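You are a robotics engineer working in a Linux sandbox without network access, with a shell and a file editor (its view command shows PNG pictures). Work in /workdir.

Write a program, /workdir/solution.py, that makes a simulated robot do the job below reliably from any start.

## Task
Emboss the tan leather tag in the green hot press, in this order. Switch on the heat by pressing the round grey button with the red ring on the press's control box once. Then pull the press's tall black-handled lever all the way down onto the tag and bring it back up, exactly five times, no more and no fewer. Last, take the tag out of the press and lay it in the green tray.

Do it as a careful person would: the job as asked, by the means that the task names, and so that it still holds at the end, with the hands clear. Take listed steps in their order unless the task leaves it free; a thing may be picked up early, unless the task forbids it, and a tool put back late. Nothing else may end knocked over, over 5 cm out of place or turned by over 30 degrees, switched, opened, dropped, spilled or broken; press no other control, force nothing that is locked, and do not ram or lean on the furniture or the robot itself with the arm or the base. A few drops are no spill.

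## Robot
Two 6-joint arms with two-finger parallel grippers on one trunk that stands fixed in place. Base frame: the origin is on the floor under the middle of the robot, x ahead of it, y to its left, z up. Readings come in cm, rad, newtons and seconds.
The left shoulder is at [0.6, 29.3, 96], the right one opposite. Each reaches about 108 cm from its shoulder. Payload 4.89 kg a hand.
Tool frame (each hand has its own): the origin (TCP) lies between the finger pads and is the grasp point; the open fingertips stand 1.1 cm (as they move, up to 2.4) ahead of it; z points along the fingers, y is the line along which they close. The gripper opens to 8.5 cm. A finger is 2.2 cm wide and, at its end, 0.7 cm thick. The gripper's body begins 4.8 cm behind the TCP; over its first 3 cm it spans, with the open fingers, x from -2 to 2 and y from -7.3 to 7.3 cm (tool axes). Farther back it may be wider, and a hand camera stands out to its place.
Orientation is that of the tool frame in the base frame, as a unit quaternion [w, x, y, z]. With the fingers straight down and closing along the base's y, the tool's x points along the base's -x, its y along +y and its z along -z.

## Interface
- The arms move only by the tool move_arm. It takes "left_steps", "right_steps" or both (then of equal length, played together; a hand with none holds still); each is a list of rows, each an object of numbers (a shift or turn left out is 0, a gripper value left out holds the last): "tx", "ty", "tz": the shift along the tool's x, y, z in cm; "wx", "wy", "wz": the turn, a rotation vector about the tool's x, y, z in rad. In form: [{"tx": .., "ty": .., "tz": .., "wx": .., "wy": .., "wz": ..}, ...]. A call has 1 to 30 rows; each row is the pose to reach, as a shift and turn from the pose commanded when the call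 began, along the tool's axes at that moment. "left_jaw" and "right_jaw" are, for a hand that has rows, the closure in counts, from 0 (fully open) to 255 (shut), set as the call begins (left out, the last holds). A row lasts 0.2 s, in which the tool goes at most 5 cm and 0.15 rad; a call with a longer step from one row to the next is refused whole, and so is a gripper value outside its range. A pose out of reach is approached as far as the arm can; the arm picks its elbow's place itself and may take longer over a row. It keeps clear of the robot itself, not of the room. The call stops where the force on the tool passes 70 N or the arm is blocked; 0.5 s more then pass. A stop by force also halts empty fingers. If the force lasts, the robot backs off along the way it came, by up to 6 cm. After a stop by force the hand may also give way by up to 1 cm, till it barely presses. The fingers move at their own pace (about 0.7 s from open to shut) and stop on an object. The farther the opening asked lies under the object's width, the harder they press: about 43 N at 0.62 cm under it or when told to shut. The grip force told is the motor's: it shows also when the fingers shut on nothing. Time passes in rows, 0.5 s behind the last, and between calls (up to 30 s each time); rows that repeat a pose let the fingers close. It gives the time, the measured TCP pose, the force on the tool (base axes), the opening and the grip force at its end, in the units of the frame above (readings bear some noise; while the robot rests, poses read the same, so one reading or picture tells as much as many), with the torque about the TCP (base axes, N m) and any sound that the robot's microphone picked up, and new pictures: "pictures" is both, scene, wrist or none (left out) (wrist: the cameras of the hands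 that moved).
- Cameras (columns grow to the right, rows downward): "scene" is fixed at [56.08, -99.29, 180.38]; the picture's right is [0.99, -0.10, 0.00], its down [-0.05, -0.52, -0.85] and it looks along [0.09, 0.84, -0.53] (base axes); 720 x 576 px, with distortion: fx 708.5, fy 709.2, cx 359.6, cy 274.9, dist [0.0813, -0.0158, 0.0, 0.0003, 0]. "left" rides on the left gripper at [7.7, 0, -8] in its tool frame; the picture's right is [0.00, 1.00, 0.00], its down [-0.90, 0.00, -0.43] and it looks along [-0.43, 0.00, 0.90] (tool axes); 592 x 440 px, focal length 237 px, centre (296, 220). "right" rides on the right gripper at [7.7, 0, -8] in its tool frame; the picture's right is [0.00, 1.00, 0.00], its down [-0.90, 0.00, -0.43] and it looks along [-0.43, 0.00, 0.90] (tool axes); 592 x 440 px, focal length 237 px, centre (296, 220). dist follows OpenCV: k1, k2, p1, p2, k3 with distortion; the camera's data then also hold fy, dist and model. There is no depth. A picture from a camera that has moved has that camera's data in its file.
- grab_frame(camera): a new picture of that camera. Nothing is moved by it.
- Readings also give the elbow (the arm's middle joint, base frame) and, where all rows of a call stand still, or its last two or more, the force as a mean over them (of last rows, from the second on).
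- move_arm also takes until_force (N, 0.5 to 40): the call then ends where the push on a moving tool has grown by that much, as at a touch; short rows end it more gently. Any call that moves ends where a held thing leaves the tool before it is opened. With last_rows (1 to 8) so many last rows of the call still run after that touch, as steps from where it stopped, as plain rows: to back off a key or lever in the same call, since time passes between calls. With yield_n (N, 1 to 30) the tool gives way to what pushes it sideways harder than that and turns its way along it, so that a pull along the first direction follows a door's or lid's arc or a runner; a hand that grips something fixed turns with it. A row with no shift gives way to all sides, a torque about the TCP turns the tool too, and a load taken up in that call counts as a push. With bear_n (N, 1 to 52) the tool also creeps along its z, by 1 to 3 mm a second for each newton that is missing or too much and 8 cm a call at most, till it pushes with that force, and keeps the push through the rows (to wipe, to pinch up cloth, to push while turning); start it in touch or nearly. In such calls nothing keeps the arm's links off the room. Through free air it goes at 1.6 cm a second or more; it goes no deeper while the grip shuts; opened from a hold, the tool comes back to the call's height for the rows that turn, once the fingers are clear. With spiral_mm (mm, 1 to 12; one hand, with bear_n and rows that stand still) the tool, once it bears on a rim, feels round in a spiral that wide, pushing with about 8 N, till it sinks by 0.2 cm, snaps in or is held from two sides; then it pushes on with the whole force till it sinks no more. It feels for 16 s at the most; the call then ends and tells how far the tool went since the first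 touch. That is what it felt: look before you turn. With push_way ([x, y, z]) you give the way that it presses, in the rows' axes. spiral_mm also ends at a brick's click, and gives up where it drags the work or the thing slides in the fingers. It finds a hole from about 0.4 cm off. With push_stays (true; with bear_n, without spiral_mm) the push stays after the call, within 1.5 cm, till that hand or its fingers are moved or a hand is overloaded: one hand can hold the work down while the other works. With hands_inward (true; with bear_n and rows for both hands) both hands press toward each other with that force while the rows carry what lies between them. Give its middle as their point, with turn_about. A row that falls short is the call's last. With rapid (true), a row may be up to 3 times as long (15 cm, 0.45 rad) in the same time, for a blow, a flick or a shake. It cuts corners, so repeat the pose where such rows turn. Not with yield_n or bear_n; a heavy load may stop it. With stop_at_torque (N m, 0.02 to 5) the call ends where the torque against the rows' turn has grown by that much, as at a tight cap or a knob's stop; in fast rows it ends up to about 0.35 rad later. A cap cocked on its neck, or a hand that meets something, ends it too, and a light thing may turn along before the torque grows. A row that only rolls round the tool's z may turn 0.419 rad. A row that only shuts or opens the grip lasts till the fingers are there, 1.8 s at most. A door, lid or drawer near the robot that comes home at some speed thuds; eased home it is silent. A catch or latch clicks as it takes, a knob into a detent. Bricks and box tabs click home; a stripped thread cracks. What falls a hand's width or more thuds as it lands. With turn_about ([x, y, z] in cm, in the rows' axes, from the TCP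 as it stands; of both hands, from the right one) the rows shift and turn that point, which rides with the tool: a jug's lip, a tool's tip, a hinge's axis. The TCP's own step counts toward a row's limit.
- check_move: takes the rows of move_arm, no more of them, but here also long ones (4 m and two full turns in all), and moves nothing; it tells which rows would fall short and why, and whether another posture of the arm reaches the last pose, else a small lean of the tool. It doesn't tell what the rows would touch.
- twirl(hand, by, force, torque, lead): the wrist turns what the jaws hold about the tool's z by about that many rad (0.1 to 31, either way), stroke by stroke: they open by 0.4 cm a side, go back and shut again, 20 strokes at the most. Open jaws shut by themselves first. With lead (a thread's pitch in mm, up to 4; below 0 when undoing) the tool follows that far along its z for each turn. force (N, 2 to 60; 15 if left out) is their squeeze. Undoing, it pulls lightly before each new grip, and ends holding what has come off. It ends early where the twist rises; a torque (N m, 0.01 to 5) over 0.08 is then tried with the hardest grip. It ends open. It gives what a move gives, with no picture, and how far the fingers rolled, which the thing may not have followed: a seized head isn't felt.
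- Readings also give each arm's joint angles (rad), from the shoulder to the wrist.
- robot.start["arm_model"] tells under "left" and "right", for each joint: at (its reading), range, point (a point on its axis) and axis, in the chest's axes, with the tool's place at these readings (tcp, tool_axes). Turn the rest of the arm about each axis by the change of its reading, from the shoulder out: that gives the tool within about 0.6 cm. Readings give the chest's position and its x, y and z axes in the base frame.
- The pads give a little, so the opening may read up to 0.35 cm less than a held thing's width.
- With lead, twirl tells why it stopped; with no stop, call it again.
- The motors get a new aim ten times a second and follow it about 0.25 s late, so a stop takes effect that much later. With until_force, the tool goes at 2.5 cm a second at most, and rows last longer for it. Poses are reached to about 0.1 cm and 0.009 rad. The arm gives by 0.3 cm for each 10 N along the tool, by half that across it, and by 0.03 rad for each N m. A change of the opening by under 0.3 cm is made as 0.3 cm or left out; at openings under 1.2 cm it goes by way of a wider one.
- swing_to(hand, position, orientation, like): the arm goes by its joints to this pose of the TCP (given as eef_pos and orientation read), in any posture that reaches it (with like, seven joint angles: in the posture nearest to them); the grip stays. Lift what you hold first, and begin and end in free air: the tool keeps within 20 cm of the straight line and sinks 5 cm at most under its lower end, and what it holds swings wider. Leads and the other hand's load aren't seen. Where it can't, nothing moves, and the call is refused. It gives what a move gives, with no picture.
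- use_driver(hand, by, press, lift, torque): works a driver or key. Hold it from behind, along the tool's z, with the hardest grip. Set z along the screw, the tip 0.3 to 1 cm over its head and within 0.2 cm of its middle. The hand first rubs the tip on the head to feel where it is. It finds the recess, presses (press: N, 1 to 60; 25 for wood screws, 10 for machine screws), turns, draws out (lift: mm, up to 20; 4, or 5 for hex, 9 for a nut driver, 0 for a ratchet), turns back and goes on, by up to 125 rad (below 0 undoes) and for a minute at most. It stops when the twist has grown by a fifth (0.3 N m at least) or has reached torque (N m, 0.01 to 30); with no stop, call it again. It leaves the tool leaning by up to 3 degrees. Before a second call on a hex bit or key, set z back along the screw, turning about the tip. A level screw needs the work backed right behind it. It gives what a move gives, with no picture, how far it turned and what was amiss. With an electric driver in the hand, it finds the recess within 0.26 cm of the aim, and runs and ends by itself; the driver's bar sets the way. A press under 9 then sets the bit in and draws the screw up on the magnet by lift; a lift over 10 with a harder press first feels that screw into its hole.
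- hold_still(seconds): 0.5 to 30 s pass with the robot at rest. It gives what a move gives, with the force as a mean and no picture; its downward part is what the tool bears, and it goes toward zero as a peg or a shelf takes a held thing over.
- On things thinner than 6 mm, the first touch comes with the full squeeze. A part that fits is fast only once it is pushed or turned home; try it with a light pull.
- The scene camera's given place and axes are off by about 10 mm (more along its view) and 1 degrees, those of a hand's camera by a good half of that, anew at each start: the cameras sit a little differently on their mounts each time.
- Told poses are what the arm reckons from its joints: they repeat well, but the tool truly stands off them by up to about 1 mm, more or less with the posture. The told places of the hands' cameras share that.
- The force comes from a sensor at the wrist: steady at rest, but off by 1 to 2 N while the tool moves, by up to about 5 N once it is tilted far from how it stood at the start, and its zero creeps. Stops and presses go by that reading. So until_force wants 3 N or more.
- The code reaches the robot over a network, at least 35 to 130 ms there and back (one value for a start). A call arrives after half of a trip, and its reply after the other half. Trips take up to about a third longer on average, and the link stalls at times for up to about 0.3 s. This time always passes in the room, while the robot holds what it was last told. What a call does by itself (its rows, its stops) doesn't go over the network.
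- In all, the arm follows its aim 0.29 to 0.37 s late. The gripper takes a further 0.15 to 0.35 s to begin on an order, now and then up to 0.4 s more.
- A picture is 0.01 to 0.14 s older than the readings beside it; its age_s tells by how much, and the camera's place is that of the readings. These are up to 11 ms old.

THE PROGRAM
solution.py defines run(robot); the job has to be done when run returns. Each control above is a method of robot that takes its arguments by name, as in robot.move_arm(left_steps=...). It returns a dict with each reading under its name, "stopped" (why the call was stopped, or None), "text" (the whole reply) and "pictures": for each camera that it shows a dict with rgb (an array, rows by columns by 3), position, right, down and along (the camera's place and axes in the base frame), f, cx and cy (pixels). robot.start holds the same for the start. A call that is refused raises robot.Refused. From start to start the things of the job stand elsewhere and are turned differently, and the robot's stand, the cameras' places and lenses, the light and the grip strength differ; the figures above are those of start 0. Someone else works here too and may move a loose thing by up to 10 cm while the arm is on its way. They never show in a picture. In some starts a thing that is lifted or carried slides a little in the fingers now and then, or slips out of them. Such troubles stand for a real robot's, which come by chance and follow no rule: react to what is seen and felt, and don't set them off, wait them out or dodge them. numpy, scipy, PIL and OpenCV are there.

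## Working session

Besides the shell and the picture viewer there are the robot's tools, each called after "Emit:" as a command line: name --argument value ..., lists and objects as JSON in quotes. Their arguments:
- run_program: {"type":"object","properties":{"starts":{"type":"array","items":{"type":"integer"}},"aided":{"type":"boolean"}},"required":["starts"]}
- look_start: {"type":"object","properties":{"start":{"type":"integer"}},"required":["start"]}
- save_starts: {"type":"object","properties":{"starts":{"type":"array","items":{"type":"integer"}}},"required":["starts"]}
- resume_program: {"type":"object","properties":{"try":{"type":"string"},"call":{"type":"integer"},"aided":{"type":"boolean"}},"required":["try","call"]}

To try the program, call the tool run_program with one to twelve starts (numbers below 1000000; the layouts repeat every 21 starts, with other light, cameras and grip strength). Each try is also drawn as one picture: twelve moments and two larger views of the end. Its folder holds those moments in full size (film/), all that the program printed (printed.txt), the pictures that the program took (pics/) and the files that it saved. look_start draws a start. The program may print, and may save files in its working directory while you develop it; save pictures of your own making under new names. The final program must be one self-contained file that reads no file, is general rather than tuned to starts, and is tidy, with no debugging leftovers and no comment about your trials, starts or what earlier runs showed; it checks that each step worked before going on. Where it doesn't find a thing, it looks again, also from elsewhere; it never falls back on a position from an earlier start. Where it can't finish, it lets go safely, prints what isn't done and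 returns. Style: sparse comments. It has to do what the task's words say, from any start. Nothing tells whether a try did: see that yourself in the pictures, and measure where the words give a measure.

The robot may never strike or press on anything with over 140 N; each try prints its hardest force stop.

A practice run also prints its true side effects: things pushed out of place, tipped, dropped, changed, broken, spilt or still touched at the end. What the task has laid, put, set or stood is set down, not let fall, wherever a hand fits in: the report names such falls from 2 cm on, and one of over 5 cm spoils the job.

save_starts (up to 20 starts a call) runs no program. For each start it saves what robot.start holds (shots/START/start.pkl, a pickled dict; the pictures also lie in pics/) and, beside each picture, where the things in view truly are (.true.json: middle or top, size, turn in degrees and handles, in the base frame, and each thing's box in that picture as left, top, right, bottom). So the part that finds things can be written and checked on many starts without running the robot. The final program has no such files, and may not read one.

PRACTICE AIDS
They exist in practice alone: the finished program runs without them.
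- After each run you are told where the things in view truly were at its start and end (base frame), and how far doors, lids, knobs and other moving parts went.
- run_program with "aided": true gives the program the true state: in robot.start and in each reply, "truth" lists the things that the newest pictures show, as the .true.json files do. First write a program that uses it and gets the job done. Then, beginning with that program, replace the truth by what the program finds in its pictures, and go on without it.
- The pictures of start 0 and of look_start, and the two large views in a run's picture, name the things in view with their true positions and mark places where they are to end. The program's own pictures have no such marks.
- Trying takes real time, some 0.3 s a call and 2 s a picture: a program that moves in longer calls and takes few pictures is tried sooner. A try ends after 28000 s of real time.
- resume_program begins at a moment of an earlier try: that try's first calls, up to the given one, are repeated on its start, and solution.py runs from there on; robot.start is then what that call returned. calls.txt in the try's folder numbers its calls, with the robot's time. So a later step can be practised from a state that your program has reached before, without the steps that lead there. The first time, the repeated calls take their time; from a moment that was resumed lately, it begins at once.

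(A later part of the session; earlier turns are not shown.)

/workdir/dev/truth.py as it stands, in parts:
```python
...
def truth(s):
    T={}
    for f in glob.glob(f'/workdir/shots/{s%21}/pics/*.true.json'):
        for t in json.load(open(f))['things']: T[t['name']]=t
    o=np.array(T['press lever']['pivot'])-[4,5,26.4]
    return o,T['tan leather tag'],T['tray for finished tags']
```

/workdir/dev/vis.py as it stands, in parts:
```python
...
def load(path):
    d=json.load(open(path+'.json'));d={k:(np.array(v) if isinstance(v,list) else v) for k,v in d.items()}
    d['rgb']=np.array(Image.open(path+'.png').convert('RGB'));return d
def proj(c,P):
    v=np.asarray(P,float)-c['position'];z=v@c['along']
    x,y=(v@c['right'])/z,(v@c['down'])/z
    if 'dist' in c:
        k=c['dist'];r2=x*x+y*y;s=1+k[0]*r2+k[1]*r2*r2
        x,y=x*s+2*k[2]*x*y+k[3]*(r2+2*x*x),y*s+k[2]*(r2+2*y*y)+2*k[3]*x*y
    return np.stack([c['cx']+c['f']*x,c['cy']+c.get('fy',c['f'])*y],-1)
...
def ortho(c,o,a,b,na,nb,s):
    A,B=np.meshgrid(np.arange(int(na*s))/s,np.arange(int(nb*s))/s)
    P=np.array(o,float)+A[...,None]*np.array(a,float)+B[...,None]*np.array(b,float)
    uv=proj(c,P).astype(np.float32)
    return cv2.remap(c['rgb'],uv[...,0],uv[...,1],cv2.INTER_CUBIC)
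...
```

```bash
cd /workdir; ls runs/006_start4/pics | grep png | tr '\n' ' '; cat runs/006_start4/printed.txt | cut -c1-170 | head -20; python - <<'E'
import sys;sys.path.insert(0,'dev')
from vis import *;from truth import *
rows=[];rows2=[];rows3=[]
for s in(0,3,4,7,8,9,11,12,13,18,20,38):
    o,tag,tray=truth(s)
    fs=sorted(glob.glob(f'runs/006_start{s}/pics/*_left.png'))
    c=load(fs[5][:-4])
    im=ortho(c,o+[9,9,0.3],[0,-1,0],[-1,0,0],18,18,9)
    h=cv2.cvtColor(cv2.GaussianBlur(im.astype(np.float32),(0,0),1),cv2.COLOR_RGB2HSV)
    H=(h[...,0]+180)%360-180
    rows.append(im);rows2.append(cv2.applyColorMap(np.clip(H*7,0,255).astype(np.uint8),cv2.COLORMAP_JET)[...,::-1])
    f=cv2.GaussianBlur(im.astype(np.float32),(0,0),1)+1
    rows3.append(cv2.applyColorMap(np.clip(np.log(f[...,1]/f[...,2])*350,0,255).astype(np.uint8),cv2.COLORMAP_JET)[...,::-1])
Image.fromarray(np.vstack([np.hstack(r) for r in(rows,rows2,rows3)])).save('dev/a.png')
E
```

```text
000_left.png 000_right.png 000_scene.png 002_right.png 005_left.png 006_right.png 007_right.png 008_right.png 010_right.png 012_left.png 014_left.png 015_left.png 016_left.png 019_left.png 020_left.png  right p [ 51.98 -29.01 110.12] z [ 0.908  0.333 -0.255] x [0.24  0.087 0.967] q [-0.38 -0.33  2.17 -0.07 -0.87 -0.22] F [ 0.7  0.5 -0.5] w 8.52 t 3.6
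 left p [ 52.02  20.97 110.08] z [ 0.815 -0.468 -0.34 ] x [ 0.295 -0.169  0.94 ] q [-0.15 -0.22  2.05 -0.17 -0.95 -0.26] F [-1.   1.   1.9] w 8.52 t 7.3
 right p [ 59.95 -13.05  92.  ] z [ 0.998 -0.003 -0.058] x [0.058 0.003 0.998] q [ 0.44  0.41  2.1   0.88 -2.02  0.02] F [ 0.5  0.  -0.3] w 8.52 t 9.4
 right p [ 67.01 -22.04  91.12] z [ 0.725  0.507 -0.467] x [ 0.642 -0.251  0.725] q [-0.13  0.42  1.82  0.05 -0.93  0.21] F [ 0.2  0.4 -0.7] w 8.52 t 11.8
 right p [ 67.97 -20.95  89.09] z [ 0.838  0.    -0.546] x [0.446 0.577 0.684] q [ 0.18  0.46  1.75  0.06 -1.72 -0.52] F [ 0.3  0.3 -1. ] w 8.52 t 14.4
 right p [ 71.05 -21.48  83.06] z [ 0.867  0.004 -0.498] x [ 0.498 -0.005  0.867] q [ 0.16  0.59  1.75  0.25 -1.7   0.08] F [ 0.   0.8 -0.7] w 8.52 t 16.2
 left p [59.83  5.04 93.05] z [ 0.901 -0.424 -0.088] x [ 0.08  -0.038  0.996] q [ 0.37  0.38  2.08  0.8  -1.5  -0.01] F [-2.   1.3  1.6] w 8.52 t 20.6
 left p [69.02  5.98 89.13] z [ 0.606 -0.67  -0.429] x [0.662 0.125 0.739] q [ 0.13  0.6   1.6   0.07 -0.94  0.26] F [-1.7  1.1  1.6] w 8.52 t 22.4
 left p [66.03 -4.94 87.11] z [ 0.875 -0.125 -0.468] x [ 0.298 -0.622  0.724] q [ 0.62  0.74  1.38  0.01 -1.99 -0.38] F [-1.1  0.8  1.4] w 8.52 t 25.1
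 left p [72.02 -4.07 82.13] z [ 0.849 -0.277 -0.449] x [ 0.429 -0.133  0.893] q [ 0.49  0.83  1.36  0.15 -1.73  0.09] F [-1.2  1.3  2. ] w 8.52 t 26.8
[{'name': 'heat switch of the press', 'centre': [83.0, -21.5, 79.0], 'handles': [[82.9, -21.5, 79.0]], 'moves': 'slides', 'axis': [1.0, 0.0, 0.0], 'now': -0.0, 'shut_open
```

View /workdir/dev/a.png

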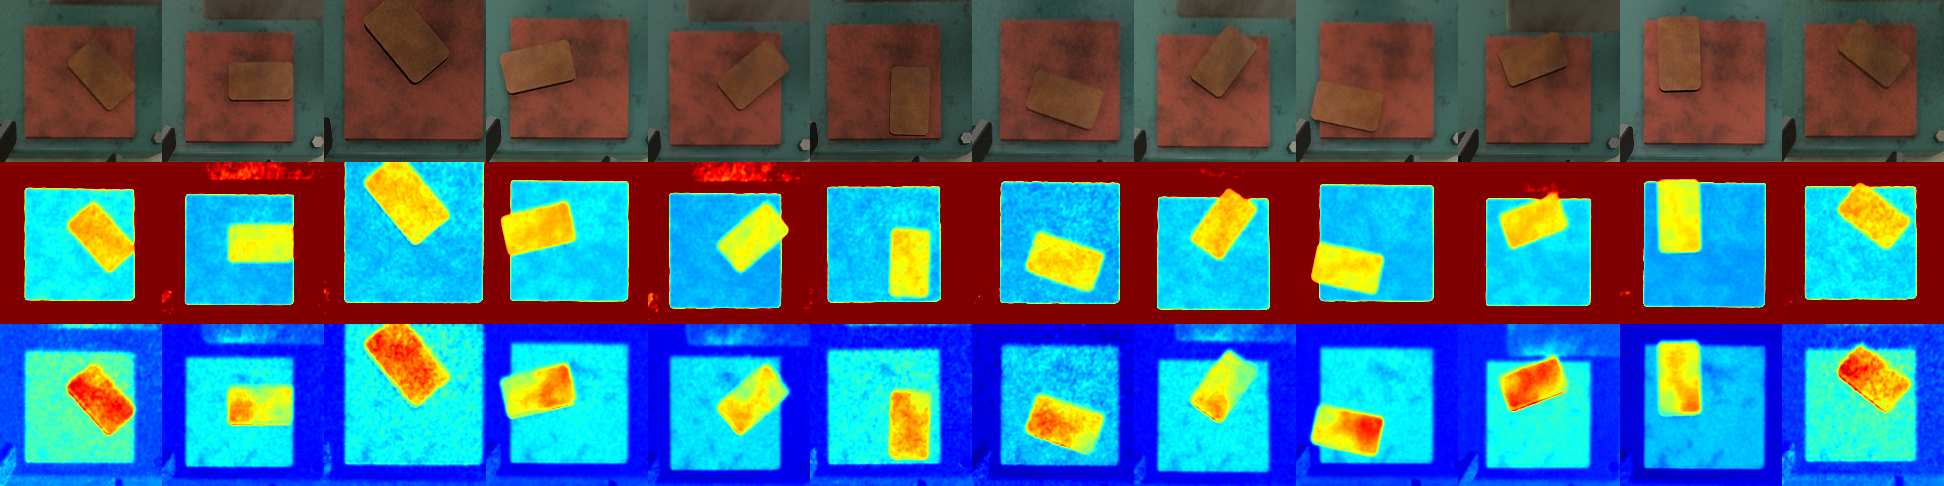

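```bash
cd /workdir; cat runs/006_start4/pics/016_left.json | tr -d ' \n'; echo; cat runs/006_start7/pics/016_left.json | tr -d ' \n'; python - <<'E'
import sys;sys.path.insert(0,'dev')
from vis import *;from truth import *
out=[]
for s in(4,7):
    o,tag,tray=truth(s);row=[]
    for n in('005_left','012_left','015_left','016_left'):
        c=load(f'runs/006_start{s}/pics/{n}');im=c['rgb'].copy()
        cv2.polylines(im,[proj(c,o+np.array([[-6.5,-6.5,0],[-6.5,6.5,0],[6.5,6.5,0],[6.5,-6.5,0]])).round().astype(np.int32)],True,(255,255,0),1)
        cv2.polylines(im,[proj(c,o+np.array([[-3.4,-2.77,24],[-3.4,2.77,24],[-3.4,2.77,27.8],[-3.4,-2.77,27.8]])).round().astype(np.int32)],True,(255,0,255),1)
        row.append(cv2.resize(im,None,fx=.8,fy=.8))
    out.append(np.hstack(row))
Image.fromarray(np.vstack(out)).save('dev/a.png')
E
```

```text
{"position":[68.57,-2.9,92.64],"right":[-0.3076,-0.9515,0.0061],"down":[-0.7522,0.2392,-0.614],"along":[0.5828,-0.1934,-0.7893],"f":236.6,"cx":296.0,"cy":220.0,"age_s":0.053}
{"position":[68.67,-2.89,92.62],"right":[-0.3165,-0.9486,0.0008],"down":[-0.7538,0.2509,-0.6074],"along":[0.576,-0.1929,-0.7944],"f":236.6,"cx":296.0,"cy":220.0,"age_s":0.12}
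```

View /workdir/dev/a.png

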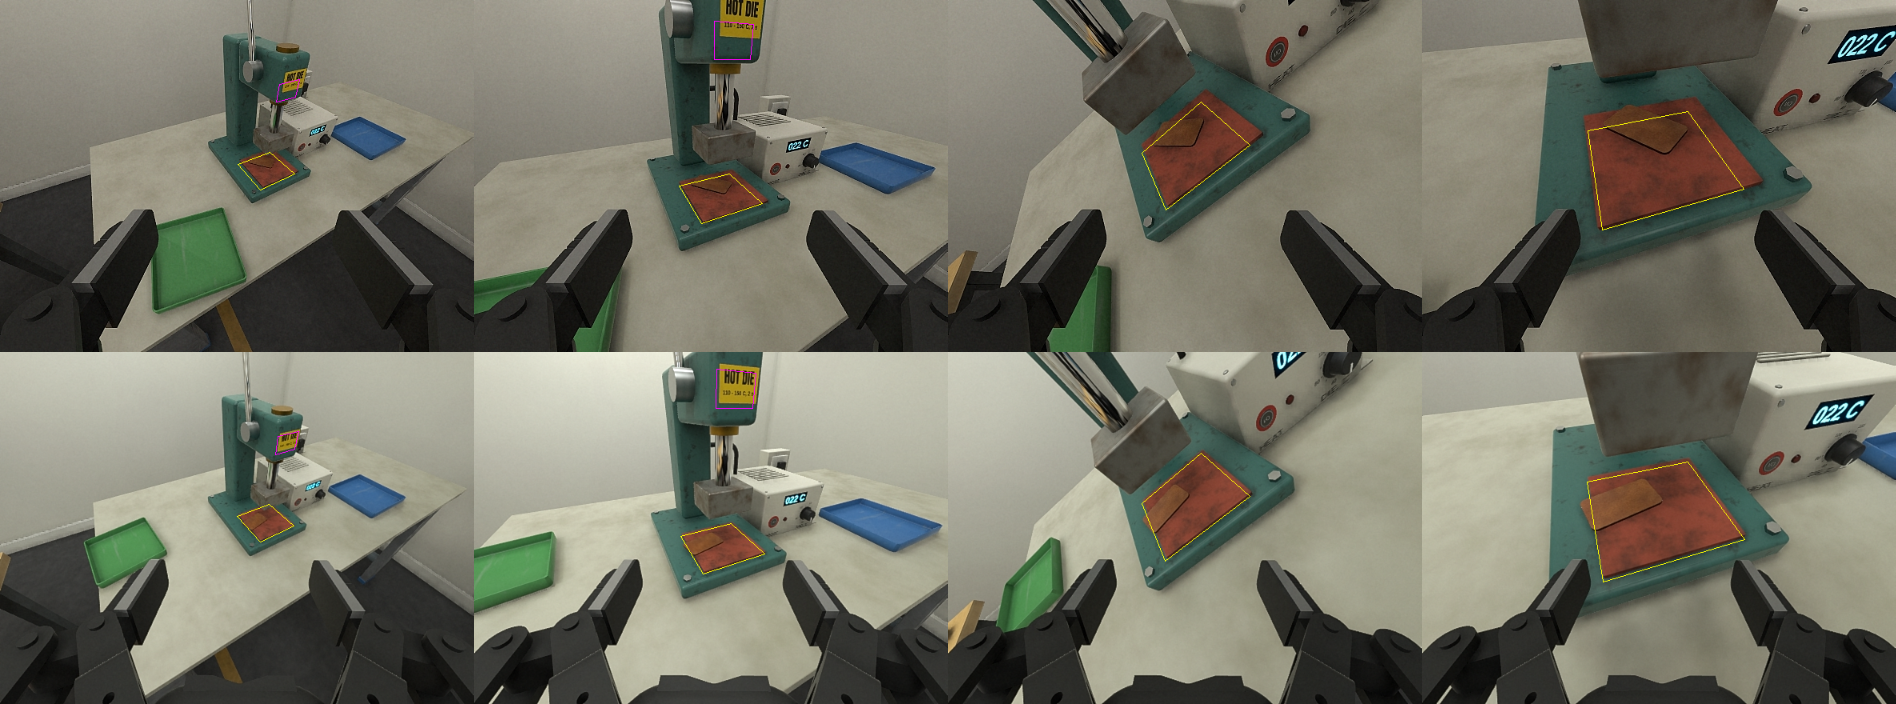

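```bash
cd /workdir; mkdir -p dev/parts; cat > dev/parts/a_head.py <<'E'
"""Emboss the leather tag in the hot press, then lay it in the green tray. Lengths in cm."""
import itertools

import cv2
import numpy as np
from numpy.linalg import inv, norm
from scipy.ndimage import map_coordinates
from scipy.optimize import least_squares, minimize
from scipy.spatial.transform import Rotation

# The press's frame: origin on the middle of the red pad, x toward the column, z up.
PAD_HALF, BASE_TOP, TABLE = 6.5, -0.4, -3.6
BUTTON = np.array([0.9, -14.5, 0.9])
LAMP = np.array([1.0, -18.0, 0.95])
PIVOT = np.array([4.0, 5.0, 26.4])
RING = (1.09, -14.5, 0.95, 1.54)
LABEL = (-3.36, -2.77, 2.77, 24.05, 27.85)
DISPLAY = (1.04, -23.45, -16.52, 4.55, 7.1)
PRESS_PARTS = np.array([                        # x, y and z ranges
    [-6.5, 6.5, -6.5, 6.5, -1.0, 0.0],          # pad
    [-8.0, 21.5, -10.5, 10.5, -3.6, -0.4],      # base
    [-7.2, -5.6, 8.6, 10.2, -1.0, 0.2],         # bolts
    [-7.2, -5.6, -10.2, -8.6, -1.0, 0.2],
    [-1.1, 1.1, -1.7, 1.7, 6.9, 8.0],           # die
    [-3.5, 3.5, -4.25, 4.25, 7.7, 12.4],        # heated block
    [-1.5, 1.5, -1.5, 1.5, 12.0, 22.0],         # ram
    [-3.3, 12.0, -3.6, 6.6, 21.5, 31.5],        # head
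    [3.0, 12.0, 3.5, 6.5, 31.0, 55.0],          # raised lever
    [12.0, 20.0, -3.7, 3.7, -0.4, 30.5],        # column
    [1.1, 19.0, -28.5, -11.0, -3.6, 8.9],       # control box
    [-1.7, 1.0, -26.5, -22.5, -0.8, 3.2],       # dial
])
TAG_SIZE, TAG_THICK = (7.6, 4.4), 0.3
TRAY_HALF, TRAY_INNER, TRAY_FLOOR, TRAY_RIM = 9.0, 8.2, -3.25, -1.1
UP = np.array([0.0, 0.0, 1.0])


class Trouble(Exception):
    """A step could not be done."""


# ---------------------------------------------------------------- geometry

def unit(v):
    return np.asarray(v, float) / norm(v)


def turn(vector):
    return cv2.Rodrigues(np.asarray(vector, float))[0]


def turn_vector(rotation):
    return Rotation.from_matrix(rotation).as_rotvec()


def heading(degrees):
    return np.array([np.cos(np.radians(degrees)), np.sin(np.radians(degrees)), 0.0])


def pose(position, rotation=np.eye(3)):
    result = np.eye(4)
    result[:3, :3], result[:3, 3] = rotation, position
    return result


def level_pose(position, yaw):
    return pose(position, turn(UP * np.radians(yaw)))


def apply(frame, points):
    return np.asarray(points, float) @ frame[:3, :3].T + frame[:3, 3]


def shifted(frame, shift):
    return pose(frame[:3, 3] + shift, frame[:3, :3])


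def axes(z, x):
    z = unit(z)
    x = unit(x - z * (x @ z))
    return np.column_stack([x, np.cross(z, x), z])


def aim(azimuth, pitch, roll=0.0):
    """Fingers toward the azimuth and pitched down; without roll the camera is on top."""
    c, s = np.cos(np.radians(pitch)), np.sin(np.radians(pitch))
    ahead = heading(azimuth)
    return axes(c * ahead - s * UP, s * ahead + c * UP) @ turn(UP * np.radians(roll))


def line(start, end, step=4.0, step_turn=0.12):
    shift, twist = end[:3, 3] - start[:3, 3], turn_vector(start[:3, :3].T @ end[:3, :3])
    count = int(np.ceil(max(1, norm(shift) / step, norm(twist) / step_turn)))
    return [pose(start[:3, 3] + shift * k, start[:3, :3] @ turn(twist * k))
            for k in np.arange(1, count + 1) / count]


def grid(xs, ys, zs):
    return np.array(list(itertools.product(xs, ys, zs)), float)


def box_distance(points, boxes):
    gaps = np.maximum(boxes[None, :, 0::2] - points[:, None], points[:, None] - boxes[None, :, 1::2])
    return norm(np.maximum(gaps, 0), axis=2) + np.minimum(gaps.max(2), 0)


def hidden(eye, points):
    """Which points lie behind the upright parts of the press."""
    rays = points - eye + 1e-9
    result = np.zeros(points.shape[:-1], bool)
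    for box in PRESS_PARTS[5:]:
        a, b = (box[0::2] - eye) / rays, (box[1::2] - eye) / rays
        enter, leave = np.minimum(a, b).max(-1), np.maximum(a, b).min(-1)
        result |= (enter < leave) & (enter > 0) & (enter < 0.98)
    return result
E
cat > dev/parts/b_vision.py <<'E'


# ------------------------------------------------------------------ vision

def ramp(values, zero, one):
    return np.clip((values - zero) / (one - zero), 0, 1)


def sample(image, pixels):
    return map_coordinates(image, [pixels[..., 1], pixels[..., 0]], order=1, mode='constant')


class View:
    """A hand camera's picture. `lens` holds its mount's shift and turn and its focal error."""

    def __init__(self, picture, lens):
        self.lens = lens
        self.told = pose(picture['position'],
                         np.column_stack([picture[k] for k in ('right', 'down', 'along')]))
        self.focal = picture['f']
        self.centre = np.array([picture['cx'], picture['cy']]) - 0.5
        self.rgb = cv2.GaussianBlur(picture['rgb'].astype(np.float32), (0, 0), 0.7)
        hue, self.saturation, self.value = cv2.split(cv2.cvtColor(self.rgb, cv2.COLOR_RGB2HSV))
        self.hue = (hue + 60) % 360 - 60

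    def eye(self):
        return self.told @ pose(self.lens[:3], turn(self.lens[3:6]))

    def pixels(self, frame, points):
        seen = apply(inv(self.eye()) @ frame, points)
        focal = self.focal * (1 + self.lens[6])
        return self.centre + focal * seen[..., :2] / np.maximum(seen[..., 2:], 1e-3)

    def colour(self, low, high, saturation):
        return (ramp(self.hue, low - 2, low + 2) * ramp(self.hue, high + 2, high - 2)
                * ramp(self.saturation, saturation - 0.05, saturation + 0.05)
                * ramp(self.value, 30, 42))


def spot_press(views):
    """Rough pose of the press: a red pad on a teal base, with a yellow label above it."""
    span = np.linspace(-5.5, 5.5, 6)
    base = np.vstack([grid(span, [-8.5, 8.5], [BASE_TOP]), grid([8.5], span, [BASE_TOP]),
                      grid([-7.6], span, [-1.0])])
    parts = [(grid(span, span, [0]), (-10, 32, 0.42)), (base, (140, 195, 0.2)),
             (grid([LABEL[0]], [-2, 0, 2], [24.6, 26, 27.3]), (38, 65, 0.5))]
    masks = [[cv2.GaussianBlur(v.colour(*colour), (0, 0), 2.5) for _, colour in parts] for v in views]

    def scores(guesses):
        c, s = np.cos(np.radians(guesses[:, 3:])), np.sin(np.radians(guesses[:, 3:]))
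        result = np.zeros((len(views), len(parts), len(guesses)))
        for k, (points, _) in enumerate(parts):
            x, y, z = points.T
            world = np.stack([c * x - s * y, s * x + c * y, 0 * c + z], -1) + guesses[:, None, :3]
            for i, view in enumerate(views):
                result[i, k] = sample(masks[i][k], view.pixels(np.eye(4), world)).mean(1)
        return np.sqrt(result[:, 0] * result[:, 1]).mean(0) + 0.5 * result[:, 2].mean(0)

    guesses = []
    for view in views:
        _, _, stats, middles = cv2.connectedComponentsWithStats(np.uint8(view.colour(-10, 22, 0.42) > 0.5))
        eye = view.eye()
        for blob in 1 + np.argsort(-stats[1:, 4])[:6]:
            ray = eye[:3, :3] @ np.append((middles[blob] - view.centre) / view.focal, 1)
            guesses += [np.append(eye[:3, 3] + ray * reach, yaw)
                        for reach in np.arange(25, 130, 3) for yaw in range(-60, 61, 15)]
    if not guesses:
        return None
    guesses, dice = np.array(guesses), np.random.default_rng(0)
    for spread in (3, 2, 1.5, 1, 0.6, 0.3):
        best = guesses[np.argsort(-scores(guesses))[:12]]
        guesses = np.vstack([best, best.repeat(50, 0) + dice.normal(0, spread, (600, 4)) * [1, 1, 1, 4]])
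    result = scores(guesses)
    return guesses[result.argmax()] if result.max() > 0.35 else None


def press_outlines(eye):
    """Points on the press's coloured outlines: position, outward way, tangent, colour weights."""
    marks = []

    def square(middle, a, b, weights, skirt=0.0):
        for out, along in ((a, b), (-a, b), (b, a), (-b, a)):
            drop = skirt * UP * ((eye - middle - out) @ out > 0)
            marks.extend((middle + out + along * k - drop, unit(out), unit(along), weights)
                         for k in np.linspace(-0.76, 0.76, 9))

    x_way, y_way = np.eye(3)[:2]
    square(np.zeros(3), PAD_HALF * x_way, PAD_HALF * y_way, (1, -1, 0), skirt=0.3)
    for (x, y0, y1, z0, z1), weights in ((LABEL, (1, 0, -1)), (DISPLAY, (-1, 0, 0))):
        square(np.array([x, (y0 + y1) / 2, (z0 + z1) / 2]), (y1 - y0) / 2 * y_way, (z1 - z0) / 2 * UP, weights)
    for angle in np.arange(20) * np.pi / 10:
        out = np.cos(angle) * y_way + np.sin(angle) * UP
        marks.append((RING[:3] + RING[3] * out, out, np.cross(x_way, out), (1, -1, 0)))
    return [np.array(column, float) for column in zip(*marks)]


def find_outlines(view, frame, reach):
    """Model points, the edge pixels found within `reach` of them, and the edges' normals."""
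    eye = apply(inv(frame), view.eye()[:3, 3])
    points, outward, tangent, weights = press_outlines(eye)
    pixels = view.pixels(frame, points)
    normals = (view.pixels(frame, points + 0.05 * tangent) - pixels)[:, ::-1] * [1, -1]
    normals /= norm(normals, axis=1, keepdims=True) + 1e-9
    facing = ((view.pixels(frame, points + 0.05 * outward) - pixels) * normals).sum(1)
    normals *= np.sign(facing)[:, None]
    window = 1.5 + reach * view.focal / norm(points - eye, axis=1)[:, None]
    offsets = np.arange(-window.max() - 1, window.max() + 1, 0.25)
    probes = pixels[:, None] + offsets[:, None] * normals[:, None]
    inside = ((probes > 1) & (probes < np.array(view.hue.shape[::-1]) - 2)).all(2)
    profile = sum(sample(view.rgb[..., k], probes) * weights[:, k:k + 1] for k in range(3))
    fall, offsets = profile[:, :-8] - profile[:, 8:], offsets[4:-4]
    fall *= inside[:, :-8] & inside[:, 8:] & (np.abs(offsets) < window)
    peak, strength = offsets[fall.argmax(1)][:, None], fall.max(1, keepdims=True)
    crest = np.maximum(fall - 0.6 * strength, 0) * (np.abs(offsets - peak) < 3) + 1e-9
    found = pixels + normals * (crest @ offsets / crest.sum(1))[:, None]
    good = ((strength > 12) & (np.abs(peak) < window - 0.3))[:, 0] & (np.abs(facing) > 0.075)
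    good &= ~hidden(eye, points)
    return points[good], found[good], normals[good]


def fit_press(views, guess, lenses):
    """Fits the press's pose and the cameras' `lenses` (in place) to the outlines in all views."""
    spread = np.tile([0.7, 0.7, 1.2, 0.012, 0.012, 0.012, 0.01], len(lenses))
    values = np.append(guess, lenses)

    def misfit(values, outlines, softness):
        lenses[:] = values[4:].reshape(lenses.shape)
        frame = level_pose(values[:3], values[3])
        errors = np.concatenate([((view.pixels(frame, points) - found) * normals).sum(1)
                                 for view, (points, found, normals) in zip(views, outlines)])
        tamed = np.sign(errors) * np.sqrt(np.log1p((errors / softness) ** 2))
        return np.append(tamed, values[4:] / spread)

    for reach in (3.5, 2.5, 1.5, 0.8, 0.4, 0.2, 0.1):
        outlines = [find_outlines(view, level_pose(values[:3], values[3]), reach) for view in views]
        arguments = outlines, 0.5 + 2 * reach
        values = least_squares(misfit, values, args=arguments, x_scale='jac', max_nfev=15).x
        errors = misfit(values, *arguments)[:-lenses.size]
    agreeing = (np.abs(errors) < 1).sum() / len(views)
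    return values[:4], agreeing
E
cat dev/parts/a_head.py dev/parts/b_vision.py > dev/sol.py
cat > dev/t1.py <<'E'
import sys,time;sys.path.insert(0,'dev')
from vis import load;from truth import *;import sol;from sol import *
from multiprocessing import Pool
np.set_printoptions(suppress=True,linewidth=200,precision=2)
def one(s):
    o,tag,tray=truth(s);L=np.zeros((2,7));t=time.time()
    fl=sorted(glob.glob(f'runs/006_start{s}/pics/*_left.png'))[:6];fr=sorted(glob.glob(f'runs/006_start{s}/pics/*_right.png'))[:6]
    VL=[View(load(f[:-4]),L[0]) for f in fl];VR=[View(load(f[:-4]),L[1]) for f in fr]
    o=np.r_[o,0]
    g0=spot_press([VL[0],VR[0]]);g1=spot_press(VL[:2]+VR[:2])
    g2,n2=fit_press(VL[:2]+VR[:2],g1,L)
    g3,n3=fit_press(VL+VR,g2,L)
    return f'{s} {g0-o} {g1-o} {g2-o} {n2:.0f} | {g3-o} {n3:.0f} t={time.time()-t:.1f}\n      {(L*[1,1,1,57,57,57,100])[0]} {(L*[1,1,1,57,57,57,100])[1]}'
if __name__=='__main__':
    for r in Pool(4).map(one,(0,3,4,7,8,9,11,12,13,18,20,38)):print(r)
E
nproc; OMP_NUM_THREADS=1 python dev/t1.py
```

```text
2
0 [ 0.48 -0.18 -0.67 -0.29] [-0.08  0.1  -0.25 -1.15] [ 0.35  0.06 -0.74  0.12] 94 | [-0.02 -0.02 -0.09 -0.03] 93 t=3.1
      [ 0.11  0.31 -0.71  0.19  0.11 -0.3  -0.44] [ 0.05 -0.36  1.14  0.02  0.31  0.39 -0.31]
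3 [ 1.09 -0.24 -1.96 -2.48] [ 0.35  0.25 -0.7   1.3 ] [ 0.32 -0.02 -0.55 -0.29] 98 | [ 0.04  0.01 -0.11 -0.25] 94 t=4.1
      [ 0.21 -0.25 -0.61  0.05 -0.04 -0.05 -0.39] [ 0.19  0.73  0.65 -0.09 -0.09 -0.42 -0.32]
4 [-0.01 -0.55 -0.05  0.14] [-0.8  -0.66  0.68 -2.48] [-0.03 -0.18 -0.03 -0.22] 102 | [-0.04 -0.1  -0.05 -0.11] 95 t=2.1
      [-0.41  0.81  2.63 -0.1   0.01 -0.19  0.25] [ 0.29 -0.28 -0.14  0.18 -0.   -0.07 -0.06]
7 [ 0.15 -0.03 -0.66  2.17] [-0.41 -0.05  0.11  1.06] [ 0.17 -0.   -0.35 -0.12] 97 | [-0.1   0.02 -0.03  0.01] 92 t=3.3
      [-0.1   0.55  0.22  0.1  -0.19 -0.42  0.21] [-0.09  0.11  0.05  0.28  0.36  0.56 -0.03]
8 [-0.07 -0.49  0.07 -2.48] [ 0.14 -0.08 -0.18 -0.9 ] [ 0.06  0.07 -0.08  0.1 ] 97 | [-0.06  0.07  0.01 -0.04] 92 t=2.2
      [-0.07 -0.59 -0.16 -0.44  0.47 -0.22  0.08] [-0.26  0.24  0.14  0.25  0.38 -0.08  0.06]
9 [-1.16  0.16  0.59  0.55] [ 0.6   0.36 -0.26  0.87] [ 0.87  0.07 -0.99  0.53] 99 | [ 0.08 -0.02  0.07  0.05] 91 t=3.8
      [ 0.72 -0.19 -0.05 -0.14  0.05  0.16 -0.76] [-0.01  0.49  0.08 -0.25 -0.48  0.5   0.09]
11 [ 1.26  0.35 -2.41  0.25] [-0.25 -0.1  -0.09  6.16] [ 0.06  0.08 -0.17  0.12] 94 | [-0.01  0.07 -0.05  0.06] 93 t=3.2
      [-0.56  0.45  0.55  0.1  -0.51 -0.47 -0.26] [-0.1   0.02 -1.3  -0.13 -0.07 -0.18 -0.25]
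12 [ 1.34  0.21 -1.46 -1.49] [ 0.43 -0.01 -1.16  3.58] [ 0.41  0.01 -0.77  0.13] 100 | [-0.09 -0.07 -0.05 -0.06] 93 t=3.3
      [ 0.06 -0.22  0.2   0.92 -0.36 -0.19 -0.52] [-0.22 -0.81 -1.2  -0.86 -0.19 -0.18 -0.1 ]
13 [ 0.36 -0.11 -0.81  0.98] [ 0.04 -0.05  0.02  0.73] [ 0.25  0.05 -0.22  0.19] 100 | [ 0.03  0.04 -0.01  0.11] 92 t=2.2
      [ 0.03  0.22 -0.22 -0.1   0.01 -0.42  0.04] [ 0.21  0.15 -0.1   0.02 -0.33 -0.76  0.38]
18 [ 1.1   0.24 -2.07 -0.59] [-0.09  0.15 -0.61 -0.07] [ 0.23  0.07 -0.5   0.09] 99 | [-0.01  0.06 -0.06 -0.04] 94 t=2.3
      [-0.23 -0.61 -1.29 -0.65 -0.13 -0.19 -0.32] [-0.33 -0.78  0.23 -0.6   0.45  0.15 -0.25]
20 [ 1.01 -0.31 -1.18 -1.36] [-0.3  -0.23  0.33  0.37] [ 0.06 -0.02 -0.02 -0.11] 108 | [ 0.01  0.01 -0.   -0.15] 95 t=1.8
      [-0.43  0.06  1.06  0.01  0.01 -0.42 -0.06] [-0.23  0.3   0.07  0.21  0.31 -0.4  -0.16]
38 [ 0.97  0.2  -1.46  1.64] [-0.02  0.15 -0.37 -1.22] [-0.02  0.17 -0.2   0.  ] 102 | [-0.05  0.13 -0.11  0.01] 94 t=2.1
      [ 0.34  0.45 -0.68  0.1  -0.38  0.02 -0.14] [ 0.16 -0.09 -0.15  0.4   0.05  0.04 -0.35]
```

```bash
cd /workdir; python - <<'E'
import re
p='dev/parts/b_vision.py';s=open(p).read()
s=s.replace('''`lens` holds its mount's shift and turn and its focal error."""

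    def __init__(self, picture, lens):
        self.lens = lens''','''`mount` is the shift and turn of the camera off its told place."""

    def __init__(self, picture, mount):
        self.mount = mount''')
s=s.replace("pose(self.lens[:3], turn(self.lens[3:6]))","pose(self.mount[:3], turn(self.mount[3:]))")
s=s.replace("        focal = self.focal * (1 + self.lens[6])\n        return self.centre + focal *","        return self.centre + self.focal *")
s=s.replace("lenses","mounts").replace("[0.7, 0.7, 1.2, 0.012, 0.012, 0.012, 0.01]","[0.7, 0.7, 1.2, 0.012, 0.012, 0.012]")
s+='''

def pad_hue(views, frame):
    points = grid(np.linspace(-5.5, 5.5, 12), np.linspace(-5.5, 5.5, 12), [0])
    hues = np.concatenate([sample(view.hue, view.pixels(frame, points)) for view in views])
    return np.percentile(hues[(hues > 0) & (hues < 30)], 40)


def match_rectangle(view, frame, mask, middle, reach, cell, size):
    """Best place of a level rectangle near `middle` on a colour mask.

    Returns its pose and how well the mask fills it and stays out of its border (both up to 1).
    """
    span = np.arange(-reach, reach + cell / 2, cell)
    points = (middle + grid(span, span, [0])).reshape(len(span), len(span), 3)
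    signed = mask - (1 - mask) * ramp(view.value, 40, 55)       # the dark fingers tell nothing
    evidence = sample(signed, view.pixels(frame, points))
    evidence[hidden(apply(inv(frame), view.eye()[:3, 3]), points)] = 0

    def cover(offsets, yaw, grow=0.0):
        inward = np.array(size) / 2 + grow - np.abs(offsets @ turn(UP * np.radians(yaw)))[..., :2]
        return ramp(inward, -2 * cell, 2 * cell).prod(-1)

    half = int(norm(size) / 2 / cell) + 2
    steps = np.arange(-half, half + 1) * cell
    patch = grid(steps, steps, [0]).reshape(len(steps), len(steps), 3)
    trials = []
    for yaw in range(0, 180, 10):
        sums = cv2.filter2D(evidence, -1, cover(patch, yaw), borderType=cv2.BORDER_CONSTANT)
        trials.append((sums.max(), *points.reshape(-1, 3)[sums.argmax(), :2], yaw))
    start = np.array(max(trials)[1:])
    near = norm(points[..., :2] - start[:2], axis=2) < norm(size) / 2 + 3
    points, evidence = points[near], evidence[near]
    x, y, yaw = minimize(lambda v: -evidence @ cover(points - [v[0], v[1], 0], v[2]), start,
                         method='Nelder-Mead',
                         options={'initial_simplex': start + np.vstack([np.zeros(3), np.diag([cell, cell, 4])]),
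                                  'xatol': 0.01, 'fatol': 0.01}).x
    offsets = points - [x, y, 0]
    inner, border = cover(offsets, yaw, -0.3), cover(offsets, yaw, 2.0) - cover(offsets, yaw, 1.0)
    return level_pose([x, y, middle[2]], yaw), evidence @ inner / inner.sum(), -evidence @ border / border.sum()
'''
open(p,'w').write(s)
E
cat dev/parts/a_head.py dev/parts/b_vision.py > dev/sol.py
cat > dev/t1.py <<'E'
import sys,time;sys.path.insert(0,'dev')
from vis import load;from truth import *;import sol;from sol import *
from multiprocessing import Pool
np.set_printoptions(suppress=True,linewidth=200,precision=2)
def yaw(T): return np.degrees(np.arctan2(T[1,0],T[0,0]))
def one(s):
    o,tag,tray=truth(s);L=np.zeros((2,6));t=time.time()
    fl=sorted(glob.glob(f'runs/006_start{s}/pics/*_left.png'));fr=sorted(glob.glob(f'runs/006_start{s}/pics/*_right.png'))[:6]
    AL=[View(load(f[:-4]),L[0]) for f in fl];VR=[View(load(f[:-4]),L[1]) for f in fr];VL=AL[:6]
    o=np.r_[o,0]
    g1=spot_press(VL[:2]+VR[:2])
    g2,n2=fit_press(VL[:2]+VR[:2],g1,L)
    g3,n3=fit_press(VL+VR,g2,L);F=level_pose(g3[:3],g3[3])
    out=f'{s} {g2-o} {g3-o} {n3:.0f} hue {np.array([pad_hue([v],F) for v in VL[1:]])}'
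    h=pad_hue(VL[1:],F)
    for v in(VL[3],VL[5]):
        m=v.colour(h+5.5,h+24,0.4)
        T,a,b=match_rectangle(v,F,m,np.array([0,10,-1.5]),35,0.4,TAG_SIZE)
        T[2,3]=0.3
        T2,a2,b2=match_rectangle(v,F,m,T[:3,3],8,0.1,TAG_SIZE);W=F@T2
        out+=f'\n    tag {a:.2f} {b:.2f} {a2:.2f} {b2:.2f} {(W[:3,3]-tag["centre"])[:2]} {(yaw(W)-tag["yaw"]+90)%180-90:.1f}'
    out+='\n    tray'
    for v in(VL[1],AL[-2],AL[-1]):
        T,a,b=match_rectangle(v,F,v.colour(95,140,0.28),np.array([0,10,-2.2]),50,0.5,(18,18));W=F@T
        out+=f' | {a:.2f} {b:.2f} {(W[:3,3]-tray["top"])[:2]} {(yaw(W)-tray["yaw"]+45)%90-45:.1f}'
    return out+f' t={time.time()-t:.1f}'
if __name__=='__main__':
    for r in Pool(2).map(one,(0,3,4,7,8,9,11,12,13,18,20,38)):print(r)
E
OMP_NUM_THREADS=1 python dev/t1.py
```

```text
0 [ 0.28  0.06 -0.64  0.11] [-0.03 -0.01 -0.1  -0.02] 93 hue [13.6  13.72 13.62 13.58 13.78]
    tag 0.97 0.91 1.00 0.92 [0.07 0.  ] 0.7
    tag 0.99 0.96 1.00 0.97 [ 0.07 -0.01] 0.1
    tray | 0.46 0.52 [ 0.05 -0.35] 2.6 | 0.99 0.69 [ 0.41 -0.04] -0.3 | 0.84 0.57 [ 0.95 -0.17] -0.4 t=2.1
3 [ 0.42  0.01 -0.68 -0.18] [ 0.04  0.   -0.11 -0.24] 94 hue [11.55 11.48 11.5  11.4  11.43]
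    tag 0.95 0.84 0.97 0.84 [0.03 0.  ] -1.2
    tag 0.98 0.96 1.00 1.00 [0.13 0.  ] -1.2
    tray | 0.92 0.85 [ 0.61 -0.  ] -0.8 | 0.98 0.91 [ 0.61 -0.12] -0.4 | 0.83 0.73 [ 0.92 -0.16] 0.5 t=2.1
4 [-0.02 -0.17 -0.05 -0.21] [-0.04 -0.1  -0.05 -0.11] 95 hue [11.98 11.94 12.05 11.86 11.84]
    tag 0.98 0.97 1.00 0.97 [ 0.04 -0.14] 0.5
    tag 0.99 0.95 1.00 0.99 [ 0.03 -0.08] 0.0
    tray | 0.96 0.75 [ 0.39 -0.11] -0.4 | 0.99 0.76 [ 0.56 -0.15] -0.2 | 0.83 0.59 [ 1.11 -0.25] -0.6 t=2.0
7 [ 0.12 -0.01 -0.28 -0.17] [-0.1   0.02 -0.03  0.01] 92 hue [12.65 12.63 12.63 12.52 12.51]
    tag 0.98 0.97 1.00 0.99 [-0.06  0.01] 0.2
    tag 0.99 0.98 1.00 1.00 [-0.05  0.  ] 0.8
    tray | 0.98 0.79 [0.19 0.25] 0.0 | 0.99 0.75 [ 0.52 -0.06] -0.8 | 0.80 0.70 [ 0.96 -0.25] 0.7 t=2.1
8 [0.   0.06 0.02 0.02] [-0.06  0.07  0.01 -0.04] 92 hue [10.93 10.99 10.97 10.87 10.91]
    tag 0.81 0.79 0.82 0.77 [-0.03  0.15] -0.1
    tag 0.98 0.91 1.00 0.88 [-0.02  0.1 ] 0.1
    tray | 0.71 0.89 [ 0.34 -0.24] -0.3 | 0.97 0.94 [0.46 0.06] 0.1 | 0.85 0.67 [0.64 0.02] -0.6 t=2.2
9 [ 0.78  0.06 -0.84  0.48] [ 0.06 -0.    0.06  0.07] 91 hue [12.04 11.98 12.14 11.73 11.9 ]
    tag 0.95 0.90 1.00 0.89 [0.13 0.05] 0.3
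    tag 0.97 0.93 1.00 0.97 [ 0.16 -0.02] -0.1
    tray | 0.65 0.81 [-0.  -0.2] 1.0 | 0.99 0.87 [ 0.58 -0.07] 0.7 | 0.86 0.65 [ 0.94 -0.14] 1.2 t=2.4
11 [ 0.11  0.09 -0.24  0.15] [-0.01  0.07 -0.05  0.07] 93 hue [11.48 11.51 11.52 11.33 11.36]
    tag 0.98 0.99 1.00 1.00 [-0.02  0.14] 1.1
    tag 0.99 0.97 1.00 1.00 [0.04 0.09] 0.9
    tray | 0.05 0.67 [0.04 0.46] -0.9 | 0.98 0.69 [0.54 0.46] -0.9 | 0.78 0.57 [ 1.04 -0.04] -0.9 t=2.7
12 [ 0.32 -0.   -0.62  0.06] [-0.1  -0.07 -0.06 -0.05] 92 hue [12.19 12.17 12.33 12.33 12.27]
    tag 0.97 0.82 1.00 0.80 [-0.15  0.08] 0.5
    tag 0.98 0.77 1.00 0.76 [-0.06 -0.03] 0.6
    tray | 0.86 0.83 [ 0.1  -0.22] 1.3 | 0.98 0.90 [ 0.57 -0.07] 0.4 | 0.77 0.68 [ 0.83 -0.35] 1.6 t=2.2
13 [ 0.19  0.05 -0.12  0.19] [ 0.03  0.05 -0.01  0.1 ] 92 hue [11.77 11.64 11.69 11.59 11.58]
    tag 0.97 0.98 1.00 0.99 [-0.    0.11] 1.1
    tag 0.99 0.96 1.00 0.96 [0.04 0.02] 0.7
    tray | 0.97 0.93 [ 0.13 -0.08] -0.1 | 0.98 0.82 [ 0.49 -0.03] 0.0 | 0.81 0.72 [ 0.99 -0.13] 0.1 t=2.1
18 [ 0.2   0.07 -0.45  0.06] [-0.01  0.06 -0.06 -0.03] 95 hue [12.3  12.32 12.35 12.38 12.39]
    tag 0.97 0.92 1.00 0.88 [0.06 0.07] -0.1
    tag 0.95 0.68 0.96 0.69 [0.01 0.04] -0.8
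    tray | 0.99 0.80 [0.25 0.24] 0.4 | 0.99 0.89 [0.51 0.08] 0.1 | 0.87 0.63 [ 0.76 -0.01] -0.4 t=2.1
20 [ 0.1  -0.01 -0.08 -0.06] [ 0.01  0.01 -0.   -0.15] 96 hue [10.74 10.66 10.77 10.62 10.63]
    tag 0.96 0.98 1.00 0.99 [ 0.01 -0.01] -0.2
    tag 0.99 0.96 1.00 0.93 [ 0.02 -0.01] -0.1
    tray | 0.94 0.83 [ 0.38 -0.09] 0.5 | 0.97 0.85 [0.62 0.02] 0.3 | 0.76 0.70 [ 1.23 -0.26] -0.0 t=2.0
38 [-0.05  0.16 -0.15 -0.03] [-0.05  0.13 -0.11  0.02] 94 hue [12.89 13.06 12.91 13.01 12.97]
    tag 0.96 0.83 0.99 0.85 [-0.05  0.16] 0.8
    tag 0.99 0.86 1.00 0.86 [0.02 0.14] 1.0
    tray | 0.97 0.92 [ 0.14 -0.  ] -0.0 | 0.99 0.80 [0.41 0.1 ] 0.1 | 0.85 0.64 [ 0.79 -0.03] -0.3 t=2.1
```

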